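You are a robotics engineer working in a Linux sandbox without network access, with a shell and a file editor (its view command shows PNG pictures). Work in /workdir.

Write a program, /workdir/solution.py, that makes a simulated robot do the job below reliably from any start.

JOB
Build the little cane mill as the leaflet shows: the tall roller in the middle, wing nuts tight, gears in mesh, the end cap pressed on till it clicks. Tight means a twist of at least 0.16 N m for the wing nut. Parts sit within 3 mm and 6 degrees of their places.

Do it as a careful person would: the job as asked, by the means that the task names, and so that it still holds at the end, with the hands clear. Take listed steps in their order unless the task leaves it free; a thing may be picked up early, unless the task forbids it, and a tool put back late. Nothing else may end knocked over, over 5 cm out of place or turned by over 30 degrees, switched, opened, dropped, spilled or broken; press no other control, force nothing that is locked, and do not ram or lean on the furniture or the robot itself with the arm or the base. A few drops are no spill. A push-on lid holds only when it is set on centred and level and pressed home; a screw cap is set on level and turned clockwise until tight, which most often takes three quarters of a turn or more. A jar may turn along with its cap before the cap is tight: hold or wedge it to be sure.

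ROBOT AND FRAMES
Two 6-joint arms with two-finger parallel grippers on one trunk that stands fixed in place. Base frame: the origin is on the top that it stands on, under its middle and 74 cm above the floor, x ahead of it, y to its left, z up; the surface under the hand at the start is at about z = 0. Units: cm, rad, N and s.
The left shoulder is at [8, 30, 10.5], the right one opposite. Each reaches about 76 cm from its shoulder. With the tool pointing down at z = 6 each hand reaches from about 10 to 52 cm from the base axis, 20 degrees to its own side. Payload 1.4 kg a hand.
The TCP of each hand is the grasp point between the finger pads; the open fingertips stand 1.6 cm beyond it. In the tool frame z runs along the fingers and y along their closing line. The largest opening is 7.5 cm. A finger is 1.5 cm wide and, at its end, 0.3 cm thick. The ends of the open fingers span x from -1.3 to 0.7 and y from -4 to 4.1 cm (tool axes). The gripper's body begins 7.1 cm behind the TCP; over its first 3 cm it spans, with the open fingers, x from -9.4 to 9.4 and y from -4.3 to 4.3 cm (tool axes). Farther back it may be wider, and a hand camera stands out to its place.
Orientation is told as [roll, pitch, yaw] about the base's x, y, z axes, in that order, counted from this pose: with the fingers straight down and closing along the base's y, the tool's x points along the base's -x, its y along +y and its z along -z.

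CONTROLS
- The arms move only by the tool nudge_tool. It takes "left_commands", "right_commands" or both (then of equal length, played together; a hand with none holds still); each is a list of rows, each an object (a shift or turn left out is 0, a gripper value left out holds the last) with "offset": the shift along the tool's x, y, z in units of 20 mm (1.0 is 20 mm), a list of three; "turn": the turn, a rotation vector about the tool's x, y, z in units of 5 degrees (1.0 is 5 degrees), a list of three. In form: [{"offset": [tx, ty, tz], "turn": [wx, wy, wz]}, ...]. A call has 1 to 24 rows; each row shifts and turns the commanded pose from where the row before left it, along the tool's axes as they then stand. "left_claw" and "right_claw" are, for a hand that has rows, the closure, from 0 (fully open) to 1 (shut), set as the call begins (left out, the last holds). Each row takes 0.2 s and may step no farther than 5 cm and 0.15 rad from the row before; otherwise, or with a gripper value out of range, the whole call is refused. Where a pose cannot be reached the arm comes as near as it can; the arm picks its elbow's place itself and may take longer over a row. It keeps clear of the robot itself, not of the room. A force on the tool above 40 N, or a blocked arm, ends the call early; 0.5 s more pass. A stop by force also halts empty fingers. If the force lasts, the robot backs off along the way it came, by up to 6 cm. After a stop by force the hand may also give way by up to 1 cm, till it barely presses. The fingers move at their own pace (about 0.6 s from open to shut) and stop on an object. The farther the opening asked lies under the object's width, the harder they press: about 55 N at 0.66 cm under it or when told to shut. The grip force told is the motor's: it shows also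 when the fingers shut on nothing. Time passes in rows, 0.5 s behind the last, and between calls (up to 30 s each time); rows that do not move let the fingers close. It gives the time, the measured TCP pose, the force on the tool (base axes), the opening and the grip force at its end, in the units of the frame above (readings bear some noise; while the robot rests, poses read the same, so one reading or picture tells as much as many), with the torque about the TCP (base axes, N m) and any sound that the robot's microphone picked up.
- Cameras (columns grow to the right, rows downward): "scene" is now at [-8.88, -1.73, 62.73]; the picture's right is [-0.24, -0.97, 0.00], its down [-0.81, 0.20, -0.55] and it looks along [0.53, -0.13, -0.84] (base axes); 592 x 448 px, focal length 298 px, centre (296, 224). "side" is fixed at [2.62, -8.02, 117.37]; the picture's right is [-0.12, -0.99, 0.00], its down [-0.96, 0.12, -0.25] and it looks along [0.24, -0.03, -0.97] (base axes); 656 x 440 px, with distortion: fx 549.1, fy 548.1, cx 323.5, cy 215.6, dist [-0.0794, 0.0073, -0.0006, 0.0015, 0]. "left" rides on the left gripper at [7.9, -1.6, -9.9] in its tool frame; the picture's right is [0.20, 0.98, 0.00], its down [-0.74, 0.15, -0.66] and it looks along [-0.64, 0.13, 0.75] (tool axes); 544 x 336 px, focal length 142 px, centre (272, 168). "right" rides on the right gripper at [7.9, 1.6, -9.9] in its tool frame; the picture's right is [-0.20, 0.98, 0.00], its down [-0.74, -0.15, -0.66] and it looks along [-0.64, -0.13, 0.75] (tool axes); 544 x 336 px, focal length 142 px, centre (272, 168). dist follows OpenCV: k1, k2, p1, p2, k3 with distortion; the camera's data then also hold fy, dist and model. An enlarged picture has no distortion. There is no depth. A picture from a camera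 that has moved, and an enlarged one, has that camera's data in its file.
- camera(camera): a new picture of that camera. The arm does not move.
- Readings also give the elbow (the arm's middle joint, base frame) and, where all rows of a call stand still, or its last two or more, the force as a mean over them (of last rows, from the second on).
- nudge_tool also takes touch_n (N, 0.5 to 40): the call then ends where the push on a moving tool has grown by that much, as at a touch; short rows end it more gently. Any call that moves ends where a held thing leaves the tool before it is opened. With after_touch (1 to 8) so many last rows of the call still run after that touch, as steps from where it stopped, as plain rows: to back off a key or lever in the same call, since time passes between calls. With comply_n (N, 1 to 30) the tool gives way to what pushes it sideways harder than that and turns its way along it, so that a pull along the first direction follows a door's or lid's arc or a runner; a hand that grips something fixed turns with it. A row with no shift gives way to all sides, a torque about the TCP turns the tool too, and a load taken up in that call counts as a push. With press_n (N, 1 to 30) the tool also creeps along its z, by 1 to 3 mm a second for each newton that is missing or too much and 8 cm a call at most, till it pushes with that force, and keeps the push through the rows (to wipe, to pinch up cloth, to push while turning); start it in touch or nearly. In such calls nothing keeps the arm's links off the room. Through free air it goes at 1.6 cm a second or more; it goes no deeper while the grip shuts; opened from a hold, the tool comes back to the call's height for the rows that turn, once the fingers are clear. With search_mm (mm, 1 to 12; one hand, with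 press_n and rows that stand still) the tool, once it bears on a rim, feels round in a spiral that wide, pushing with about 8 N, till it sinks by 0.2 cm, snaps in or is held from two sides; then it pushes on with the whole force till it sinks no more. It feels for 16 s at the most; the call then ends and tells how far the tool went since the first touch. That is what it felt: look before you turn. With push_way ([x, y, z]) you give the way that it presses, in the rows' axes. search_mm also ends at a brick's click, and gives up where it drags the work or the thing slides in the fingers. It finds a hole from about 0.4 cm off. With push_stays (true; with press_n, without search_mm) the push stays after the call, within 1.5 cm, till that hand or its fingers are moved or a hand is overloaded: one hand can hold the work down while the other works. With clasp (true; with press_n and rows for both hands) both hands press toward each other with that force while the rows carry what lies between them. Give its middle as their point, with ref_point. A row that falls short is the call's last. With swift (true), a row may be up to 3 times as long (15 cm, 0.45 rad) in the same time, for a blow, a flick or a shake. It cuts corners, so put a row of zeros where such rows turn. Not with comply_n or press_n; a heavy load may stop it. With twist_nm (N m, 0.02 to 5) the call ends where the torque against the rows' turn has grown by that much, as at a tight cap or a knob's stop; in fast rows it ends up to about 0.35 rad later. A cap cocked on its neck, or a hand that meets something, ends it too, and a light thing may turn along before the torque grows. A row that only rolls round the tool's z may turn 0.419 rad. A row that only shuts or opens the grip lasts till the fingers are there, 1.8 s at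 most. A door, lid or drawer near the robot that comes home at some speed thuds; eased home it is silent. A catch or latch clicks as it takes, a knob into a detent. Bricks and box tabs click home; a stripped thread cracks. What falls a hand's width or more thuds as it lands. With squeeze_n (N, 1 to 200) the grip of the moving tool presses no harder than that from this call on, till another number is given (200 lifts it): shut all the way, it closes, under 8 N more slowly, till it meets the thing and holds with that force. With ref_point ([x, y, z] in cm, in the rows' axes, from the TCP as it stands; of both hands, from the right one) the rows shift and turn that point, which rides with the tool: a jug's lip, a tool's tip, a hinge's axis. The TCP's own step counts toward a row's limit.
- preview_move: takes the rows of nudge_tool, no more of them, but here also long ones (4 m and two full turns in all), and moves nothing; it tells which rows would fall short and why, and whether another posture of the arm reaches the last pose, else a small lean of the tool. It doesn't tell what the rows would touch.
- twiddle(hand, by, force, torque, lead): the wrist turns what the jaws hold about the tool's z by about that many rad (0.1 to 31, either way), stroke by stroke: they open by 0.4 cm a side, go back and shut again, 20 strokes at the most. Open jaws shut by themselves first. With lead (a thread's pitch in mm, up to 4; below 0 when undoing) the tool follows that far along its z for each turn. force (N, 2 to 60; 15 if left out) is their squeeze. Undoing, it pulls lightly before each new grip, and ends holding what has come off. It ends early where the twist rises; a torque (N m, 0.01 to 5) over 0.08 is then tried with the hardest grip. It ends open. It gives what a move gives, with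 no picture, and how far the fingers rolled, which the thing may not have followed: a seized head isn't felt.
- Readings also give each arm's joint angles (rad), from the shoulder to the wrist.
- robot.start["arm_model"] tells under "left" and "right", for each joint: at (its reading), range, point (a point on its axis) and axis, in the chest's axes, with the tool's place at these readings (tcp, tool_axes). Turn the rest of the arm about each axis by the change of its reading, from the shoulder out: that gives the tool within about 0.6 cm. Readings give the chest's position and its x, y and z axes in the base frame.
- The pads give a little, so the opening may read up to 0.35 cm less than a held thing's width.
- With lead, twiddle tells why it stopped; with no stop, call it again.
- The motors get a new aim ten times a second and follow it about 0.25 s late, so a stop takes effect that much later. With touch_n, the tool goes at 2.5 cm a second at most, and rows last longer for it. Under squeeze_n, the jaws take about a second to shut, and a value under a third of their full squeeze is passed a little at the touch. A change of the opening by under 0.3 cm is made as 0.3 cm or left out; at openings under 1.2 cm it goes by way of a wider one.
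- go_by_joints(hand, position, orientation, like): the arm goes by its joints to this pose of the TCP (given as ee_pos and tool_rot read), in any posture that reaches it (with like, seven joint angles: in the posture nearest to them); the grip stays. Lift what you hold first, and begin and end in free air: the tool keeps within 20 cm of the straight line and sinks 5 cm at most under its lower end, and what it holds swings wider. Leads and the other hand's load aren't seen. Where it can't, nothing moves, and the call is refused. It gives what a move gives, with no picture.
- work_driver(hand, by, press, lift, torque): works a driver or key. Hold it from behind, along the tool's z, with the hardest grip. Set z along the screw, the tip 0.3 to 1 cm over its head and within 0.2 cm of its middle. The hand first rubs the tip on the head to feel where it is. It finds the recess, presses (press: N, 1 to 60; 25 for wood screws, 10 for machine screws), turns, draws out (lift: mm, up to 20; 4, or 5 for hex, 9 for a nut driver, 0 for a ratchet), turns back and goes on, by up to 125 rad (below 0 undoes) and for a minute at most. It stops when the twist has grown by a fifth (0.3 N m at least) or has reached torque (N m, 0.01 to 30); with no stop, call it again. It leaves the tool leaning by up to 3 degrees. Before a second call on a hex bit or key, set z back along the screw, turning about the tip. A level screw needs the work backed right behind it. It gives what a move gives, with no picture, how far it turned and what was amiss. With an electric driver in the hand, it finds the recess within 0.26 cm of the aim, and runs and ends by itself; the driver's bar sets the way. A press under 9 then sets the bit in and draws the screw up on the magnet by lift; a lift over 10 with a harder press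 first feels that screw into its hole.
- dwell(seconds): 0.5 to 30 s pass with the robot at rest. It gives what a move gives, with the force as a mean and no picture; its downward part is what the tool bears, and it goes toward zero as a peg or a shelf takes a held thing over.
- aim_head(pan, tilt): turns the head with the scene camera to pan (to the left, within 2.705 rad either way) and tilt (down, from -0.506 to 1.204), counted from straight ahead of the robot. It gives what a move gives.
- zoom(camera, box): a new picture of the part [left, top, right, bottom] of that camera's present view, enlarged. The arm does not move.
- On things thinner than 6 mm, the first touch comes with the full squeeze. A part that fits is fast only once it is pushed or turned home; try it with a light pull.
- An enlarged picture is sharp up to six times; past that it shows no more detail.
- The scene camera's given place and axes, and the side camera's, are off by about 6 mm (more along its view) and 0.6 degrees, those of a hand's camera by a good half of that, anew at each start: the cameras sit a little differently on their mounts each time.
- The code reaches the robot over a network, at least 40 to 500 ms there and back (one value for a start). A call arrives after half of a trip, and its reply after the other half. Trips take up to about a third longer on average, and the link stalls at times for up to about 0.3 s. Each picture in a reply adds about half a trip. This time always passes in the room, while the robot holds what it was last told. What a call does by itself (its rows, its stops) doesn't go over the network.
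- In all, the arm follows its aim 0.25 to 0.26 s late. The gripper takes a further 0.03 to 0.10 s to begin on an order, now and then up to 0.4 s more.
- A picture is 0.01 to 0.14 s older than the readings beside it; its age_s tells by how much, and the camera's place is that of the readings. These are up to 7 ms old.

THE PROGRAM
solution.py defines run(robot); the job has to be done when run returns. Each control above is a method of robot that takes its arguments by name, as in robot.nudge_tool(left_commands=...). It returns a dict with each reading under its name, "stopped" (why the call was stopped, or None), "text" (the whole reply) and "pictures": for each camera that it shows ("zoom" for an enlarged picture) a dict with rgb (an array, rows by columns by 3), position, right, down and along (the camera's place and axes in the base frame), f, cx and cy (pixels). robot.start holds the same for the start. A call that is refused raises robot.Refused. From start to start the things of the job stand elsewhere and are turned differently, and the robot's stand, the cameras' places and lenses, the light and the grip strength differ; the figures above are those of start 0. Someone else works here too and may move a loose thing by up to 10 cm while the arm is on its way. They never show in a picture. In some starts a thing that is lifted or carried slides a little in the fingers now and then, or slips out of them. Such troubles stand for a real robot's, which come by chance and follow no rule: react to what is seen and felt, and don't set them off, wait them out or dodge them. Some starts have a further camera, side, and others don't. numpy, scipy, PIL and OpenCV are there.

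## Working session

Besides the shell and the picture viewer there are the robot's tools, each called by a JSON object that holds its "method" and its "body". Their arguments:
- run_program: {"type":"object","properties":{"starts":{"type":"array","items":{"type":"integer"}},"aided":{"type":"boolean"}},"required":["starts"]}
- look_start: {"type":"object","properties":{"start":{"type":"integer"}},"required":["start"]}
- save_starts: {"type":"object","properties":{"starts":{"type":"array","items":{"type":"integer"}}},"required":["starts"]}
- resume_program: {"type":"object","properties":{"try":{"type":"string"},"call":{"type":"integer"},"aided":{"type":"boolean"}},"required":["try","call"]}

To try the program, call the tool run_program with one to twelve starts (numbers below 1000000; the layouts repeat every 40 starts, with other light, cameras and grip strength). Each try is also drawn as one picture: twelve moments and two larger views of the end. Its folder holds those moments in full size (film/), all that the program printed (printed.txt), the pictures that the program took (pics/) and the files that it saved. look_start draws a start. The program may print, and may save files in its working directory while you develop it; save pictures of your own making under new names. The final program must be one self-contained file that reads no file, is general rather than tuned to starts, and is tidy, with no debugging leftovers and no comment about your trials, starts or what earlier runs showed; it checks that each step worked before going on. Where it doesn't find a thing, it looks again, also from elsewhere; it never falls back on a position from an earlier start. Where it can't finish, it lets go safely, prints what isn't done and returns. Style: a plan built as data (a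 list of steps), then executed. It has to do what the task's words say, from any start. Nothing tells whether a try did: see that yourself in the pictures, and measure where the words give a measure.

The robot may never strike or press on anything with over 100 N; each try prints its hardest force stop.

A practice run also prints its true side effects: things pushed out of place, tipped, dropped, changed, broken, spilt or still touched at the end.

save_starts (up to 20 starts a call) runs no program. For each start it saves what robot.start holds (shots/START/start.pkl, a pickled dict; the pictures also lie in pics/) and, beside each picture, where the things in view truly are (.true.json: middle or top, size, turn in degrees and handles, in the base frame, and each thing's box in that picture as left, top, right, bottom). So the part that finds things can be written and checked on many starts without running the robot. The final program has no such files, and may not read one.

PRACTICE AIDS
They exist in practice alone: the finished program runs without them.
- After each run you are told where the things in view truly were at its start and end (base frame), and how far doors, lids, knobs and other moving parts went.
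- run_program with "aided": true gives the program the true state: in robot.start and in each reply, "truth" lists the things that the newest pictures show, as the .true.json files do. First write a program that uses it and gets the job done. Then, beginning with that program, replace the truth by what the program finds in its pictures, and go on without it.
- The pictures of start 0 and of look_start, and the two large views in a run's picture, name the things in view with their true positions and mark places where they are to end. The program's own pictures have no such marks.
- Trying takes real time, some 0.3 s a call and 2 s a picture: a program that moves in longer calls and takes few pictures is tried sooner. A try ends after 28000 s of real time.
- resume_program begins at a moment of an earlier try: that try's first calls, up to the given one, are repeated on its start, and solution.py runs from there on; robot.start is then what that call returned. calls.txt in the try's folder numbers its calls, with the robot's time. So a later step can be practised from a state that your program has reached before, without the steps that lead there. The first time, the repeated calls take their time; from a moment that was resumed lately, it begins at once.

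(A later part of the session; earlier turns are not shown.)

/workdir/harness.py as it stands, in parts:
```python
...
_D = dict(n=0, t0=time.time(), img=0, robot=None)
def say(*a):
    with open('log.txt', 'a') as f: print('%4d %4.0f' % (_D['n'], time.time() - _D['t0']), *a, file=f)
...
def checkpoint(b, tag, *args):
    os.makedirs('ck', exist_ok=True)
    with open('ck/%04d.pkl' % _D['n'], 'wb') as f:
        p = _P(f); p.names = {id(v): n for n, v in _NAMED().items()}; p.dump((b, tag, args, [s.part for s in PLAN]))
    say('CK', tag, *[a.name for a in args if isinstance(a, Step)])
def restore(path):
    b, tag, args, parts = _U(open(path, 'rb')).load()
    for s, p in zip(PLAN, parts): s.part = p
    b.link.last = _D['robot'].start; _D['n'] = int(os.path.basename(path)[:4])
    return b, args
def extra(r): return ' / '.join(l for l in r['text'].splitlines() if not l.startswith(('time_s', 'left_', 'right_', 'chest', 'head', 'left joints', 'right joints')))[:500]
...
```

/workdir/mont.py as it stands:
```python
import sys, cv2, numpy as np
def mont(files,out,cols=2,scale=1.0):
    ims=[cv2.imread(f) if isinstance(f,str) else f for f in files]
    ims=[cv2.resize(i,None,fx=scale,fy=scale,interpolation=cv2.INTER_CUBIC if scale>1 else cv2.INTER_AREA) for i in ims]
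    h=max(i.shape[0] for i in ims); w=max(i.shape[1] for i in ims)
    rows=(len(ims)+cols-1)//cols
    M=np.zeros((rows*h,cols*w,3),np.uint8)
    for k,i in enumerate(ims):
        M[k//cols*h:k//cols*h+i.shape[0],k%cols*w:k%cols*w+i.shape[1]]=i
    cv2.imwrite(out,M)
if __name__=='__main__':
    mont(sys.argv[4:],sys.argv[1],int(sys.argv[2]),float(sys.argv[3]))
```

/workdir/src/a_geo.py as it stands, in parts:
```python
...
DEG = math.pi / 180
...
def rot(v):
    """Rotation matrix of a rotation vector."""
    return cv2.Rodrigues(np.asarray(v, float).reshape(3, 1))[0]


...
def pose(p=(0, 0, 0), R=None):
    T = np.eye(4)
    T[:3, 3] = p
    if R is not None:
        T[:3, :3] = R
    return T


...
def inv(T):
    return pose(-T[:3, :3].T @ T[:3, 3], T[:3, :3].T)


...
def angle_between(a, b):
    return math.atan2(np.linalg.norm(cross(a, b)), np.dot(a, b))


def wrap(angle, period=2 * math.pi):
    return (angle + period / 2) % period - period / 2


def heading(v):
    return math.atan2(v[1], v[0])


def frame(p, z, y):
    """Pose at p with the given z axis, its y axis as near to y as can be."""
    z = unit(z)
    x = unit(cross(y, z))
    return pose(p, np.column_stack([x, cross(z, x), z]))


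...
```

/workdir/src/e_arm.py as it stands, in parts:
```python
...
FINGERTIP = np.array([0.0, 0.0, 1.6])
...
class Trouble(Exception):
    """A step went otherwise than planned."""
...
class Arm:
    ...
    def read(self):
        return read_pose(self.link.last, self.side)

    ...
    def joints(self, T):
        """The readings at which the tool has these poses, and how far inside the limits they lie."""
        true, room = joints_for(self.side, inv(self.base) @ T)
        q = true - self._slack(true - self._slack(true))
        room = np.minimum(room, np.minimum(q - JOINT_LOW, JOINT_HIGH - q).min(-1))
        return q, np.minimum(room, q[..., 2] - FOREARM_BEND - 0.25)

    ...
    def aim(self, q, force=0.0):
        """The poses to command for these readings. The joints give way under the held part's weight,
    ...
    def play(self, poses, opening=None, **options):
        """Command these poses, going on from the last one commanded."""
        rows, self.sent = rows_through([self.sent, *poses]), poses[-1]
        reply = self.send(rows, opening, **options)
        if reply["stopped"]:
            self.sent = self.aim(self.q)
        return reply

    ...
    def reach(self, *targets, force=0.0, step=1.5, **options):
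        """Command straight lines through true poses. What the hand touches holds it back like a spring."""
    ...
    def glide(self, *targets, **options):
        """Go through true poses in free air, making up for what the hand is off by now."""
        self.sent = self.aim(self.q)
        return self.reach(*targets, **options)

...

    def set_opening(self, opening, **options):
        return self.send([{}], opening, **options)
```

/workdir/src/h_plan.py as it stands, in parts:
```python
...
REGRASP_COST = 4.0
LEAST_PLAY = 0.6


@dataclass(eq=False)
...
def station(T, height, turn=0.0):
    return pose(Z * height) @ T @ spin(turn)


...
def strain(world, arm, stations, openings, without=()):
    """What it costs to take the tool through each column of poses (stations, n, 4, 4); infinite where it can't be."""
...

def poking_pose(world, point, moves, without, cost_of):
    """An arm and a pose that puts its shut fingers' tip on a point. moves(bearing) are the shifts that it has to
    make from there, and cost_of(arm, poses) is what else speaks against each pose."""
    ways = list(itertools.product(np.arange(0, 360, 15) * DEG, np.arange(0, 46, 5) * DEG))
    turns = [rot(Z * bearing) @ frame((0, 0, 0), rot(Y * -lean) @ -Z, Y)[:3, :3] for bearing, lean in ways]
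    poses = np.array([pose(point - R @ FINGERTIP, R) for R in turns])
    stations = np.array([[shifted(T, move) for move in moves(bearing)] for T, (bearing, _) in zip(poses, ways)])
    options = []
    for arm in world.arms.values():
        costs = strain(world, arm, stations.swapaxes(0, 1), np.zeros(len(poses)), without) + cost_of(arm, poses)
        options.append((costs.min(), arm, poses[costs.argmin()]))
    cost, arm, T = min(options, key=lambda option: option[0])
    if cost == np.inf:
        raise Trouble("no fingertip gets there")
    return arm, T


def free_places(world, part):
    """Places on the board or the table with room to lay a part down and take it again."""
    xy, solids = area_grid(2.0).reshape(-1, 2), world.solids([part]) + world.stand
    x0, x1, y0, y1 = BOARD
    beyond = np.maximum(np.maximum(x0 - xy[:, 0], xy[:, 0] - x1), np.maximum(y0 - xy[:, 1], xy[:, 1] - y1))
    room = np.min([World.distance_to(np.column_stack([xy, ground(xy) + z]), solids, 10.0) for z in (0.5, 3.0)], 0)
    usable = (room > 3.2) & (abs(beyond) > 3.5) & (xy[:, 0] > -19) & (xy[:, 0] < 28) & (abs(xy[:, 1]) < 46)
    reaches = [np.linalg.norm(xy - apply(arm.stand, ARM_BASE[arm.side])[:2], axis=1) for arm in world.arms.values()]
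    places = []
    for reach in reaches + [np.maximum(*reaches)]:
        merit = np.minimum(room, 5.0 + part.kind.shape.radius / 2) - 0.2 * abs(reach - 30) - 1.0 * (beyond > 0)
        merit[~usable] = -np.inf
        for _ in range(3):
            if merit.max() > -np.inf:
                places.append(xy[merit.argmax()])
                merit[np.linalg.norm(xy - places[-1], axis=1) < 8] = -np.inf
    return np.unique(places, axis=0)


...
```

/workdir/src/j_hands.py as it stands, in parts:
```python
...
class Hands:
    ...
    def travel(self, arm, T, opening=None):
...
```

```bash
cd /workdir && cat runs/030_start20/log.txt | cut -c1-330
```

```text
 602    1 [([32.5, -11.9, 11.8], -90.0, [11.3, 12.3]), ([32.5, -22.8, 13.7], 93.0, [12.6, 14.7]), ([31.3, -12.0, 7.7], -90.0, [1.2, 14.1])]
 605    2 [np.float64(0.5143406911988926), np.float64(0.3080933991711515), np.float64(0.5682138205205814)] [  0.08 -10.85  11.28] 92.69969778494783
 605    2 grip 1.8575506997444708 4.15 [0.   0.36 2.2 ] 10.0
 612   11 w 4.08 [0.07, -0.07, 0.0] [([32.5, -11.9, 11.8], -90.0, [11.3, 12.3]), ([32.5, -22.8, 13.7], 93.0, [12.6, 14.8]), ([31.3, -12.0, 7.7], -90.0, [1.2, 14.1])]
 612   11 CK gripped
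 614   15 4 [ 0.01 -0.13 -0.03] [-0.2   0.17 -3.32] w 4.08 [-3.0, -2.6, -0.3] [0.2, -0.09, 0.11]  [([32.5, -11.9, 11.8], -90.0, [11.3, 12.3]), ([32.5, -22.8, 13.7], 89.0, [12.6, 14.8]), ([31.3, -12.0, 7.7], -90.0, [1.2, 14.1])]
 616   19 8 [-0.01 -0.12 -0.02] [ 0.04  0.2  -7.34] w 4.08 [-2.0, -1.6, 0.9] [0.23, -0.12, 0.05]  [([32.5, -11.9, 11.8], -90.0, [11.3, 12.3]), ([32.5, -22.8, 13.7], 85.0, [12.6, 14.8]), ([31.3, -12.0, 7.7], -90.0, [1.2, 14.1])]
 618   23 12 [-0.07 -0.13 -0.04] [ -0.07   0.08 -11.11] w 4.08 [-2.5, -1.8, 0.8] [0.05, -0.01, 0.03]  [([32.5, -11.9, 11.8], -90.0, [11.3, 12.3]), ([32.5, -22.8, 13.7], 81.0, [12.6, 14.7]), ([31.3, -12.0, 7.7], -90.0, [1.2, 14.1])]
 620   27 16 [-0.04 -0.13 -0.02] [  0.19   0.08 -15.25] w 4.08 [-2.3, -1.9, 0.0] [0.22, -0.13, 0.07]  [([32.5, -11.9, 11.8], -90.0, [11.3, 12.3]), ([32.5, -22.8, 13.7], 77.0, [12.6, 14.7]), ([31.3, -12.0, 7.7], -90.0, [1.2, 14.1])]
 622   32 20 [-0.07 -0.13 -0.03] [  0.2    0.14 -19.63] w 4.08 [-3.5, -1.9, -0.5] [0.2, -0.25, 0.0]  [([32.5, -11.9, 11.8], -90.0, [11.3, 12.3]), ([32.5, -22.8, 13.7], 73.0, [12.6, 14.7]), ([31.3, -12.0, 7.7], -90.0, [1.2, 14.1])]
 624   36 24 [-0.09 -0.14 -0.  ] [ -0.02   0.08 -23.35] w 4.08 [0.8, 0.3, 0.5] [0.13, -0.14, 0.06]  [([32.5, -11.9, 11.8], -90.0, [11.3, 12.3]), ([32.5, -22.8, 13.7], 69.0, [12.6, 14.7]), ([31.3, -12.0, 7.7], -90.0, [1.2, 14.1])]
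 626   41 28 [-0.08 -0.13 -0.03] [  0.11   0.13 -27.05] w 4.08 [-2.0, -2.3, 0.2] [0.19, -0.19, 0.02]  [([32.5, -11.9, 11.8], -90.0, [11.3, 12.3]), ([32.5, -22.8, 13.7], 65.0, [12.6, 14.7]), ([31.3, -12.0, 7.7], -90.0, [1.2, 14.1])]
 628   45 32 [-0.07 -0.11 -0.04] [  0.01   0.19 -31.31] w 4.08 [-2.4, -2.1, 0.0] [0.22, -0.18, 0.09]  [([32.5, -11.9, 11.8], -90.0, [11.3, 12.3]), ([32.5, -22.8, 13.7], 61.0, [12.6, 14.7]), ([31.3, -12.0, 7.7], -90.0, [1.2, 14.1])]
 630   49 36 [-0.17 -0.12 -0.05] [ -0.14   0.16 -35.33] w 4.08 [-0.8, -0.6, 2.1] [-0.01, -0.03, 0.07]  [([32.5, -11.9, 11.8], -90.0, [11.3, 12.3]), ([32.5, -22.8, 13.7], 57.0, [12.6, 14.7]), ([31.3, -12.0, 7.7], -90.0, [1.2, 14.1])]
 632   55 40 [-0.08 -0.09 -0.05] [  0.31   0.21 -39.24] w 4.08 [-3.5, -1.9, 0.1] [0.3, -0.28, 0.05]  [([32.5, -11.9, 11.8], -90.0, [11.3, 12.3]), ([32.5, -22.8, 13.7], 53.0, [12.6, 14.7]), ([31.3, -12.0, 7.7], -90.0, [1.2, 14.1])]
 634   59 44 [-0.1  -0.09 -0.05] [ -0.06   0.24 -43.31] w 4.08 [1.4, -0.3, 4.2] [0.07, 0.08, 0.06]  [([32.5, -11.9, 11.8], -90.0, [11.3, 12.3]), ([32.5, -22.8, 13.7], 49.0, [12.6, 14.7]), ([31.3, -12.0, 7.7], -90.0, [1.2, 14.1])]
 636   64 48 [-0.06 -0.07 -0.04] [  0.15   0.31 -47.21] w 4.08 [-4.2, -3.4, -0.2] [0.4, -0.44, 0.07]  [([32.5, -11.9, 11.8], -90.0, [11.3, 12.3]), ([32.5, -22.8, 13.7], 45.0, [12.6, 14.7]), ([31.3, -12.0, 7.7], -90.0, [1.2, 14.1])]
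 638   66 END
```

```bash
cd /workdir
python3 - <<'EOF'
s=open('src/h_plan.py').read()
a=s.index("def poking_pose"); b=s.index("def free_places")
s=s[:a]+'''def fingertip_at(point, lean):
    """The tool's pose with its fingertips on a point, closing along y and leaning that far toward x."""
    R = frame((0, 0, 0), rot(Y * -lean) @ -Z, Y)[:3, :3]
    return pose(point - R @ FINGERTIP, R)


def widest_sweep(world, seat, nut):
    """The arm and the grip that can turn a nut on its stud the farthest, and from which bearing to which."""
    bearings, options = np.arange(0, 360, 4) * DEG, []
    for arm, lean in itertools.product(world.arms.values(), np.arange(5, 41, 5) * DEG):
        grip = fingertip_at(0.55 * Z, lean)
        stations = np.array([[station(seat, height, bearing) @ grip for bearing in bearings] for height in (0, 1.6)])
        costs = sum(strain(world, arm, stations, np.full(len(bearings), opening), [nut]) for opening in (1.8, NUT_OPENING))
        runs, _ = ndimage.label(np.tile(costs < np.inf, 2))
        if runs.any():
            run = np.flatnonzero(runs == 1 + np.bincount(runs[runs > 0] - 1).argmax()) * 4 * DEG
            spare = max(np.ptp(run) - 184 * DEG, 0) / 2
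            options.append((min(np.ptp(run), 184 * DEG) + 0.2 * spare - 0.5 * lean, arm, grip, run[-1] - spare, run[0] + spare))
    if not options:
        raise Trouble("no hand can turn the wing nut")
    return max(options, key=lambda option: option[0])[1:]


'''+s[b:]
s=s.replace("LEAST_PLAY = 0.6\n","LEAST_PLAY = 0.6\nNUT_OPENING = 5.3\n")
open('src/h_plan.py','w').write(s)
s=open('src/e_arm.py').read()
s=s.replace('''    def set_opening(self''','''    def sweep(self, poses, opening, **options):
        """Set the fingers, and once they are there go through true poses, one to a row."""
        self.sent = self.aim(self.q)
        return self.play([self.sent] * 3 + list(self.aim(self.joints(np.array(poses))[0])), opening, **options)

    def set_opening(self''')
open('src/e_arm.py','w').write(s)
EOF
cat > exp/x.py <<'EOF'
def nut_truth():
    r = _D['robot'].camera(camera='scene')
    return [(t['centre'], t['yaw'], t['foot_top_z']) for t in r['truth'] if 'nut' in t['name'] and abs(t['centre'][0] - 32.5) < 3 or 'foot' in t['name']]

def experiment(robot):
    b, (side, seat, part) = restore('/workdir/runs/029_start20/ck/0601.pkl')
    h, phase = 0.35, 93 * DEG
    part.T = station(seat, h, phase)
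    arm, G, high, low = widest_sweep(b.world, seat, part)
    say(arm.side, high / DEG, low / DEG, angle_between(G[:3, 2], -Z) / DEG)
    def arc(a, c, step):
        n = math.ceil(abs(a - c) / step) + 1
        speed = np.minimum(np.minimum(np.arange(n) + 1, np.arange(n, 0, -1)) / 2, 1)
        return [station(seat, h, x) @ G for x in a + (c - a) * np.cumsum(speed) / speed.sum()]
    now = None
    for k in range(12):
        start = next(a for a in np.arange(high, low, -DEG) if abs(wrap(a - phase, math.pi)) < 15 * DEG or abs(wrap(a - phase - math.pi / 2, math.pi)) < 1 * DEG)
        if now is None:
            b.travel(arm, station(seat, h + 1.2, start) @ G, NUT_OPENING)
            arm.glide(station(seat, h, start) @ G, step=0.7)
        else:
            arm.sweep(arc(now, start, 0.3), NUT_OPENING, swift=True)
        off = (inv(station(seat, h, start) @ G) @ arm.tool)[:3, 3]
        if h < 0.11: break
        r = arm.sweep(arc(start, low, 0.3), 0.0, swift=True, twist_nm=0.3)
        T = arm.tool @ inv(G)
        now = start + wrap(heading(T[:3, 0]) - (start + low) / 2) + (low - start) / 2
        phase += now - start
        h -= (start - now) / (2 * math.pi) * 0.125
        say('stroke %.0f..%.0f w %.2f h %.2f' % (start / DEG, now / DEG, arm.opening, h), off, T[:3, 3] - seat[:3, 3], r[side + '_ft_force'], r[side + '_torque'], extra(r), '%.0f' % (wrap(phase) / DEG), r['time_s'], nut_truth())
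    checkpoint(b, 'near', side, seat, G, high, low, phase, start, h)
    for k in range(4):
        arm.set_opening(0.0)
        for a in np.arange(start, low, -12 * DEG)[1:]:
            r = arm.reach(station(seat, h, a) @ G)
            T = arm.tool @ inv(G)
            say('%.0f lag %.1f w %.2f' % (a / DEG, wrap(heading(T[:3, 0]) - a) / DEG, arm.opening), r[side + '_ft_force'], r[side + '_torque'], extra(r))
            if r[side + '_torque'][2] > 0.25: break
        say(nut_truth())
        if r[side + '_torque'][2] > 0.25: break
        phase += a - start; now = a
        start = next(a for a in np.arange(high, low, -DEG) if abs(wrap(a - phase, math.pi)) < 15 * DEG or abs(wrap(a - phase - math.pi / 2, math.pi)) < 1 * DEG)
        arm.sweep(arc(now, start, 0.3), NUT_OPENING, swift=True)
    checkpoint(b, 'tight', side, seat, G, a, h)
EOF
python3 build.py dev exp/x.py
```

```text
2271 lines
```

{"method": "resume_program", "body": {"try": "029_start20", "call": 601, "aided": true}}

```text
start 20: the program ran to its end; ended at 959 s after 62 calls; force stops 0; side effects: mill nut1 is still touched; picture: runs/031_start20/film.png
truly, at the start (base frame, cm): bronze bush middle [32.7, 28.1, 2.4], turned -125.0 degrees; side roller middle [49.1, 31.4, 7.1], turned -27.0 degrees; iron gear middle [46.1, -37.2, 2.4], turned -40.0 degrees; bronze bush middle [22.7, 15.7, 2.4], turned 103.0 degrees; king roller middle [46.5, 8.0, 8.9], turned -90.0 degrees; iron gear middle [49.1, -50.8, 2.4], turned 175.0 degrees; bronze bush middle [22.8, 24.3, 2.4], turned -6.0 degrees; side roller middle [46.5, 17.0, 7.2], turned -90.0 degrees; iron gear middle [33.9, -55.4, 2.4], turned -62.0 degrees; spacer tube middle [27.0, 16.0, 5.0], turned -90.0 degrees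; spacer tube middle [27.0, 8.0, 5.0], turned -90.0 degrees; bridge plate middle [47.5, -12.0, 2.5], turned -90.0 degrees; mill crank middle [32.9, -37.8, 4.7], turned 100.0 degrees; wing nut middle [17.1, -27.1, 1.1], turned -118.0 degrees; wing nut middle [25.2, -57.4, 1.1], turned 36.0 degrees; end cap middle [17.3, -47.3, 0.8], turned 128.0 degrees
truly, at the end (base frame, cm): side roller middle [32.4, -16.9, 8.5], turned -57.0 degrees; iron gear middle [46.1, -37.2, 2.4], turned -40.0 degrees; king roller middle [32.5, -11.9, 10.2], turned -120.0 degrees; iron gear middle [49.1, -50.8, 2.4], turned 175.0 degrees; side roller middle [32.6, -7.0, 8.5], turned -120.0 degrees; iron gear middle [33.9, -55.4, 2.4], turned -62.0 degrees; spacer tube middle [32.5, -1.2, 7.6], turned -120.0 degrees; spacer tube middle [32.6, -22.7, 7.5], turned -132.0 degrees; bridge plate middle [32.5, -11.9, 11.8], turned -90.0 degrees; mill crank middle [32.9, -37.8, 4.7], turned 100.0 degrees; wing nut middle [17.1, -27.1, 1.1], turned -118.0 degrees; wing nut middle [32.5, -22.8, 13.3], turned 144.0 degrees; end cap middle [17.3, -47.3, 0.8], turned 128.0 degrees; mill foot middle [31.3, -12.0, 7.7], turned -90.0 degrees; mill board middle [36.5, -12.0, 1.7], turned -90.0 degrees; mill leaflet middle [64.0, -12.0, 13.3], turned -90.0 degrees
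```

```bash
cd /workdir && cat runs/031_start20/log.txt | cut -c1-330
```

```text
 601    0 right 460.0 296.0 10.0
 605   18 stroke 460..297 w 1.65 h 0.29 [-0.03 -0.03 -0.02] [-0.04 -0.05  0.36] [-0.8, 0.1, 0.4] [0.1, -0.13, 0.05]  -70 880.9 [([32.5, -22.8, 13.6], -71.0, [12.6, 14.7]), ([31.3, -12.0, 7.7], -90.0, [1.2, 14.1])]
 608   37 stroke 460..296 w 1.56 h 0.24 [-0.02 -0.04 -0.05] [ 0.01 -0.1   0.31] [2.3, 0.2, 2.0] [-0.15, 0.01, 0.03]  126 888.3 [([32.5, -22.8, 13.6], 138.0, [12.5, 14.6]), ([31.3, -12.0, 7.7], -90.0, [1.2, 14.1])]
 611   54 stroke 397..297 w 4.05 h 0.20 [-0.01  0.02  0.06] [-0.06 -0.01  0.21] [3.7, -1.4, -0.4] [0.06, 0.01, 0.06]  26 893.9 [([32.5, -22.8, 13.6], 39.0, [12.5, 14.6]), ([31.3, -12.0, 7.7], -90.0, [1.2, 14.1])]
 614   71 stroke 400..297 w 1.68 h 0.17 [-0.    0.01 -0.09] [-0.03 -0.01  0.22] [2.9, 0.3, 2.6] [-0.02, 0.11, 0.12]  -77 900.1 [([32.5, -22.8, 13.5], -63.0, [12.5, 14.6]), ([31.3, -12.0, 7.7], -90.0, [1.2, 14.1])]
 617   91 stroke 460..296 w 1.56 h 0.11 [-0.   -0.09  0.01] [-0.01 -0.09  0.1 ] [-2.6, -0.5, -0.6] [0.15, -0.18, 0.08]  119 907.5 [([32.5, -22.8, 13.5], 139.0, [12.4, 14.5]), ([31.3, -12.0, 7.7], -90.0, [1.2, 14.1])]
 618   94 CK near
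 620  106 378 lag 0.9 w 1.56 [0.9, 1.4, -0.3] [-0.01, 0.05, -0.03] stopped in row 2 (right hand): the held thing left the tool; the commanded pose is now the measured one
 621  111 366 lag 0.6 w 1.56 [-0.1, 0.3, 0.9] [0.07, 0.03, 0.04] 
 622  116 354 lag 0.4 w 1.56 [1.8, -1.2, 1.4] [0.04, 0.01, 0.06] 
 623  120 342 lag 0.5 w 1.56 [2.3, 1.1, 2.7] [0.08, 0.03, 0.09] 
 624  125 330 lag 0.3 w 1.56 [-4.1, -1.5, 1.1] [0.23, -0.11, 0.1] 
 625  129 318 lag 0.4 w 1.56 [2.7, 0.5, 1.6] [0.0, 0.04, 0.06] 
 626  134 306 lag 0.4 w 1.56 [3.0, 0.4, 2.4] [0.01, 0.08, 0.07] 
 627  135 [([32.5, -22.8, 13.5], 104.0, [12.4, 14.5]), ([31.3, -12.0, 7.7], -90.0, [1.2, 14.1])]
 630  147 398 lag 0.3 w 1.56 [0.3, -1.1, 0.4] [0.04, -0.15, 0.04] 
 631  152 386 lag 0.2 w 1.56 [-3.5, -1.8, -0.1] [0.07, -0.15, 0.08] 
 632  157 374 lag 0.0 w 1.56 [-1.7, -1.4, 0.7] [0.14, 0.02, 0.1] 
 633  161 362 lag 0.1 w 1.56 [2.9, 0.8, 1.5] [-0.1, 0.07, 0.07] 
 634  166 350 lag 0.1 w 1.56 [0.2, 0.6, -1.0] [0.0, -0.02, 0.04] 
 635  171 338 lag 0.2 w 1.56 [-0.4, -0.6, 0.3] [0.1, -0.04, 0.08] 
 636  176 326 lag -0.1 w 1.56 [-0.3, -1.6, 0.5] [0.13, 0.1, 0.08] 
 637  181 314 lag 0.1 w 1.56 [3.3, -1.1, -0.9] [0.28, -0.01, 0.11] 
 638  187 302 lag 0.2 w 1.56 [0.4, 0.1, -0.7] [-0.01, 0.05, 0.09] 
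 639  188 [([32.5, -22.8, 13.4], -35.0, [12.4, 14.5]), ([31.3, -12.0, 7.7], -90.0, [1.2, 14.1])]
 642  203 448 lag -0.3 w 1.56 [-3.4, -1.8, 0.5] [0.04, -0.19, 0.09] 
 643  209 436 lag -0.1 w 1.56 [3.1, -0.5, 1.9] [0.05, 0.17, 0.09] 
 644  213 424 lag 0.1 w 1.56 [0.2, -0.3, 0.9] [-0.05, -0.07, 0.04] 
 645  218 412 lag 0.1 w 1.56 [1.2, -0.4, 1.8] [0.08, 0.08, 0.1] 
 646  223 400 lag -0.1 w 1.56 [3.0, 0.4, 2.0] [0.1, 0.16, 0.09] 
 647  227 388 lag 0.1 w 1.56 [0.4, -1.2, 0.1] [0.06, 0.0, 0.1] 
 648  233 376 lag -0.1 w 1.56 [-0.8, -0.7, -0.6] [0.02, -0.09, 0.08] 
 649  238 364 lag -0.1 w 1.56 [0.7, 1.3, 0.6] [-0.16, -0.07, 0.03] 
 650  243 352 lag -0.1 w 1.56 [2.1, -0.7, 0.1] [0.04, -0.05, 0.06] 
 651  248 340 lag 0.0 w 1.56 [1.9, 0.6, -1.1] [0.01, -0.06, -0.01] 
 652  253 328 lag -0.3 w 1.56 [3.9, 0.4, 0.1] [-0.04, 0.15, 0.08] 
 653  258 316 lag 0.3 w 1.56 [-3.3, -1.8, -0.2] [0.04, -0.08, 0.19] 
 654  262 304 lag 1.0 w 1.56 [-2.5, 0.0, 0.6] [-0.06, -0.01, 0.2] 
 655  263 [([32.5, -22.8, 13.3], 148.0, [12.3, 14.4]), ([31.3, -12.0, 7.7], -90.0, [1.2, 14.1])]
 658  276 390 lag -1.4 w 1.56 [-1.7, -2.8, 0.0] [0.2, -0.03, 0.1] stopped in row 2 (right hand): the held thing left the tool; the commanded pose is now the measured one
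 659  281 378 lag 0.6 w 1.56 [0.4, 0.3, 0.9] [0.1, -0.06, 0.08] 
 660  287 366 lag 0.8 w 1.55 [-1.5, 0.0, 1.0] [0.16, -0.11, 0.06] 
 661  294 354 lag 1.3 w 1.55 [2.1, 0.3, 3.6] [-0.04, 0.05, 0.13] 
 662  300 342 lag 2.0 w 1.56 [3.4, -1.1, 2.8] [-0.03, 0.02, 0.35] 
 663  300 [([32.5, -22.8, 13.3], 144.0, [12.3, 14.4]), ([31.3, -12.0, 7.7], -90.0, [1.2, 14.1])]
 663  300 CK tight
 663  300 END
```

```bash
cd /workdir
cat > exp/x.py <<'EOF'
def nut_truth():
    r = _D['robot'].camera(camera='scene')
    return [(t['centre'], t['yaw']) for t in r['truth'] if 'nut' in t['name'] and abs(t['centre'][0] - 32.5) < 3 or 'foot' in t['name']]

def experiment(robot):
    b, (side, seat, G, a0, h) = restore('/workdir/runs/031_start20/ck/0663.pkl')
    arm = b.world.arms[side]
    for a in a0 - np.arange(3, 46, 3) * DEG:
        r = arm.reach(station(seat, h, a) @ G)
        T = arm.tool @ inv(G)
        say('%.0f lag %.1f w %.2f' % (a / DEG, wrap(heading(T[:3, 0]) - a) / DEG, arm.opening), r[side + '_ft_force'], r[side + '_torque'], extra(r), nut_truth())
EOF
python3 build.py dev exp/x.py
```

```text
2238 lines
```

{"method": "resume_program", "body": {"try": "031_start20", "call": 663, "aided": true}}

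```text
start 20: the program ran to its end; ended at 972 s after 30 calls; force stops 0; side effects: mill nut1 is still touched; picture: runs/032_start20/film.png
truly, at the start (base frame, cm): bronze bush middle [32.7, 28.1, 2.4], turned -125.0 degrees; side roller middle [49.1, 31.4, 7.1], turned -27.0 degrees; iron gear middle [46.1, -37.2, 2.4], turned -40.0 degrees; bronze bush middle [22.7, 15.7, 2.4], turned 103.0 degrees; king roller middle [46.5, 8.0, 8.9], turned -90.0 degrees; iron gear middle [49.1, -50.8, 2.4], turned 175.0 degrees; bronze bush middle [22.8, 24.3, 2.4], turned -6.0 degrees; side roller middle [46.5, 17.0, 7.2], turned -90.0 degrees; iron gear middle [33.9, -55.4, 2.4], turned -62.0 degrees; spacer tube middle [27.0, 16.0, 5.0], turned -90.0 degrees; spacer tube middle [27.0, 8.0, 5.0], turned -90.0 degrees; bridge plate middle [47.5, -12.0, 2.5], turned -90.0 degrees; mill crank middle [32.9, -37.8, 4.7], turned 100.0 degrees; wing nut middle [17.1, -27.1, 1.1], turned -118.0 degrees; wing nut middle [25.2, -57.4, 1.1], turned 36.0 degrees; end cap middle [17.3, -47.3, 0.8], turned 128.0 degrees
truly, at the end (base frame, cm): side roller middle [32.4, -16.9, 8.5], turned -57.0 degrees; iron gear middle [46.1, -37.2, 2.4], turned -40.0 degrees; king roller middle [32.5, -11.9, 10.2], turned -120.0 degrees; iron gear middle [49.1, -50.8, 2.4], turned 175.0 degrees; side roller middle [32.6, -6.9, 8.5], turned -120.0 degrees; iron gear middle [33.9, -55.4, 2.4], turned -62.0 degrees; spacer tube middle [32.5, -1.2, 7.6], turned -120.0 degrees; spacer tube middle [32.6, -22.7, 7.5], turned -132.0 degrees; bridge plate middle [32.5, -11.9, 11.8], turned -90.0 degrees; mill crank middle [32.9, -37.8, 4.7], turned 100.0 degrees; wing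 nut middle [17.1, -27.1, 1.1], turned -118.0 degrees; wing nut middle [32.5, -22.8, 13.3], turned 136.0 degrees; end cap middle [17.3, -47.3, 0.8], turned 128.0 degrees; mill foot middle [31.3, -12.0, 7.7], turned -90.0 degrees; mill board middle [36.5, -12.0, 1.7], turned -90.0 degrees; mill leaflet middle [64.0, -12.0, 13.3], turned -90.0 degrees
```

```bash
cd /workdir && cat runs/032_start20/log.txt | cut -c1-330; cat runs/032_start20/printed.txt
```

```text
 665    6 339 lag 2.4 w 1.56 [-3.0, -2.0, -0.4] [0.15, -0.18, 0.4]  [([32.5, -22.8, 13.3], 142.0), ([31.3, -12.0, 7.7], -90.0)]
 667   11 336 lag 2.6 w 1.56 [0.0, -1.8, 0.5] [-0.06, 0.03, 0.44]  [([32.5, -22.8, 13.3], 139.0), ([31.3, -12.0, 7.7], -90.0)]
 669   17 333 lag 3.0 w 1.56 [6.0, 1.0, 4.9] [-0.15, 0.15, 0.5]  [([32.5, -22.8, 13.3], 138.0), ([31.3, -12.0, 7.7], -90.0)]
 671   22 330 lag 3.0 w 1.58 [-1.8, -2.4, 0.0] [0.09, -0.04, 0.51]  [([32.5, -22.8, 13.3], 137.0), ([31.3, -12.0, 7.7], -90.0)]
 673   27 327 lag 2.8 w 1.60 [4.3, -1.7, 4.4] [0.07, 0.04, 0.48]  [([32.5, -22.8, 13.3], 137.0), ([31.3, -12.0, 7.7], -90.0)]
 675   31 324 lag 2.7 w 1.62 [0.3, -2.7, 3.7] [0.09, -0.02, 0.42]  [([32.5, -22.8, 13.3], 137.0), ([31.3, -12.0, 7.7], -90.0)]
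 677   35 321 lag 2.3 w 1.63 [2.2, -0.2, 5.2] [-0.05, 0.02, 0.35]  [([32.5, -22.8, 13.3], 136.0), ([31.3, -12.0, 7.7], -90.0)]
 679   40 318 lag 1.9 w 1.63 [2.7, -1.4, 4.0] [0.06, -0.04, 0.32]  [([32.5, -22.8, 13.3], 136.0), ([31.3, -12.0, 7.7], -90.0)]
 681   44 315 lag 0.5 w 1.62 [-1.3, -2.6, 2.5] [0.01, 0.05, -0.04]  [([32.5, -22.8, 13.3], 136.0), ([31.3, -12.0, 7.7], -90.0)]
 683   49 312 lag 0.0 w 1.58 [-0.7, -2.3, 0.8] [0.05, -0.01, -0.01]  [([32.5, -22.8, 13.3], 136.0), ([31.3, -12.0, 7.7], -90.0)]
 685   53 309 lag 0.2 w 1.56 [3.8, 0.0, 5.0] [-0.2, 0.17, 0.01]  [([32.5, -22.8, 13.3], 136.0), ([31.3, -12.0, 7.7], -90.0)]
 687   58 306 lag 0.6 w 1.55 [1.8, -1.4, 4.4] [-0.01, 0.03, 0.08]  [([32.5, -22.8, 13.3], 136.0), ([31.3, -12.0, 7.7], -90.0)]
 689   62 303 lag 0.5 w 1.51 [3.1, -2.4, 7.0] [0.04, 0.09, 0.13]  [([32.5, -22.8, 13.3], 136.0), ([31.3, -12.0, 7.7], -90.0)]
 691   67 300 lag 1.2 w 1.51 [3.5, -1.9, 4.9] [-0.02, 0.17, 0.24]  [([32.5, -22.8, 13.3], 136.0), ([31.3, -12.0, 7.7], -90.0)]
 693   72 297 lag 2.2 w 1.51 [3.8, -1.9, 5.9] [-0.05, 0.23, 0.34]  [([32.5, -22.8, 13.3], 136.0), ([31.3, -12.0, 7.7], -90.0)]
 693   72 END
```

```bash
cd /workdir; ls runs/002_start1/pics runs/004_start0/pics | head -40
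```

```text
runs/002_start1/pics:
000_left.json
000_left.png
000_right.json
000_right.png
000_scene.json
000_scene.png
000_side.json
000_side.png

runs/004_start0/pics:
000_left.json
000_left.png
000_right.json
000_right.png
000_scene.json
000_scene.png
000_side.json
000_side.png
001_zoom.json
001_zoom.png
002_zoom.json
002_zoom.png
003_zoom.json
003_zoom.png
004_zoom.json
004_zoom.png
005_zoom.json
005_zoom.png
006_zoom.json
006_zoom.png
007_zoom.json
007_zoom.png
008_zoom.json
008_zoom.png
009_zoom.json
009_zoom.png
010_zoom.json
010_zoom.png
011_zoom.json
```

```bash
cd /workdir && python3 mont.py tmp/a.png 4 0.7 runs/004_start0/pics/00[1-8]_zoom.png
```

```text
(no output)
```

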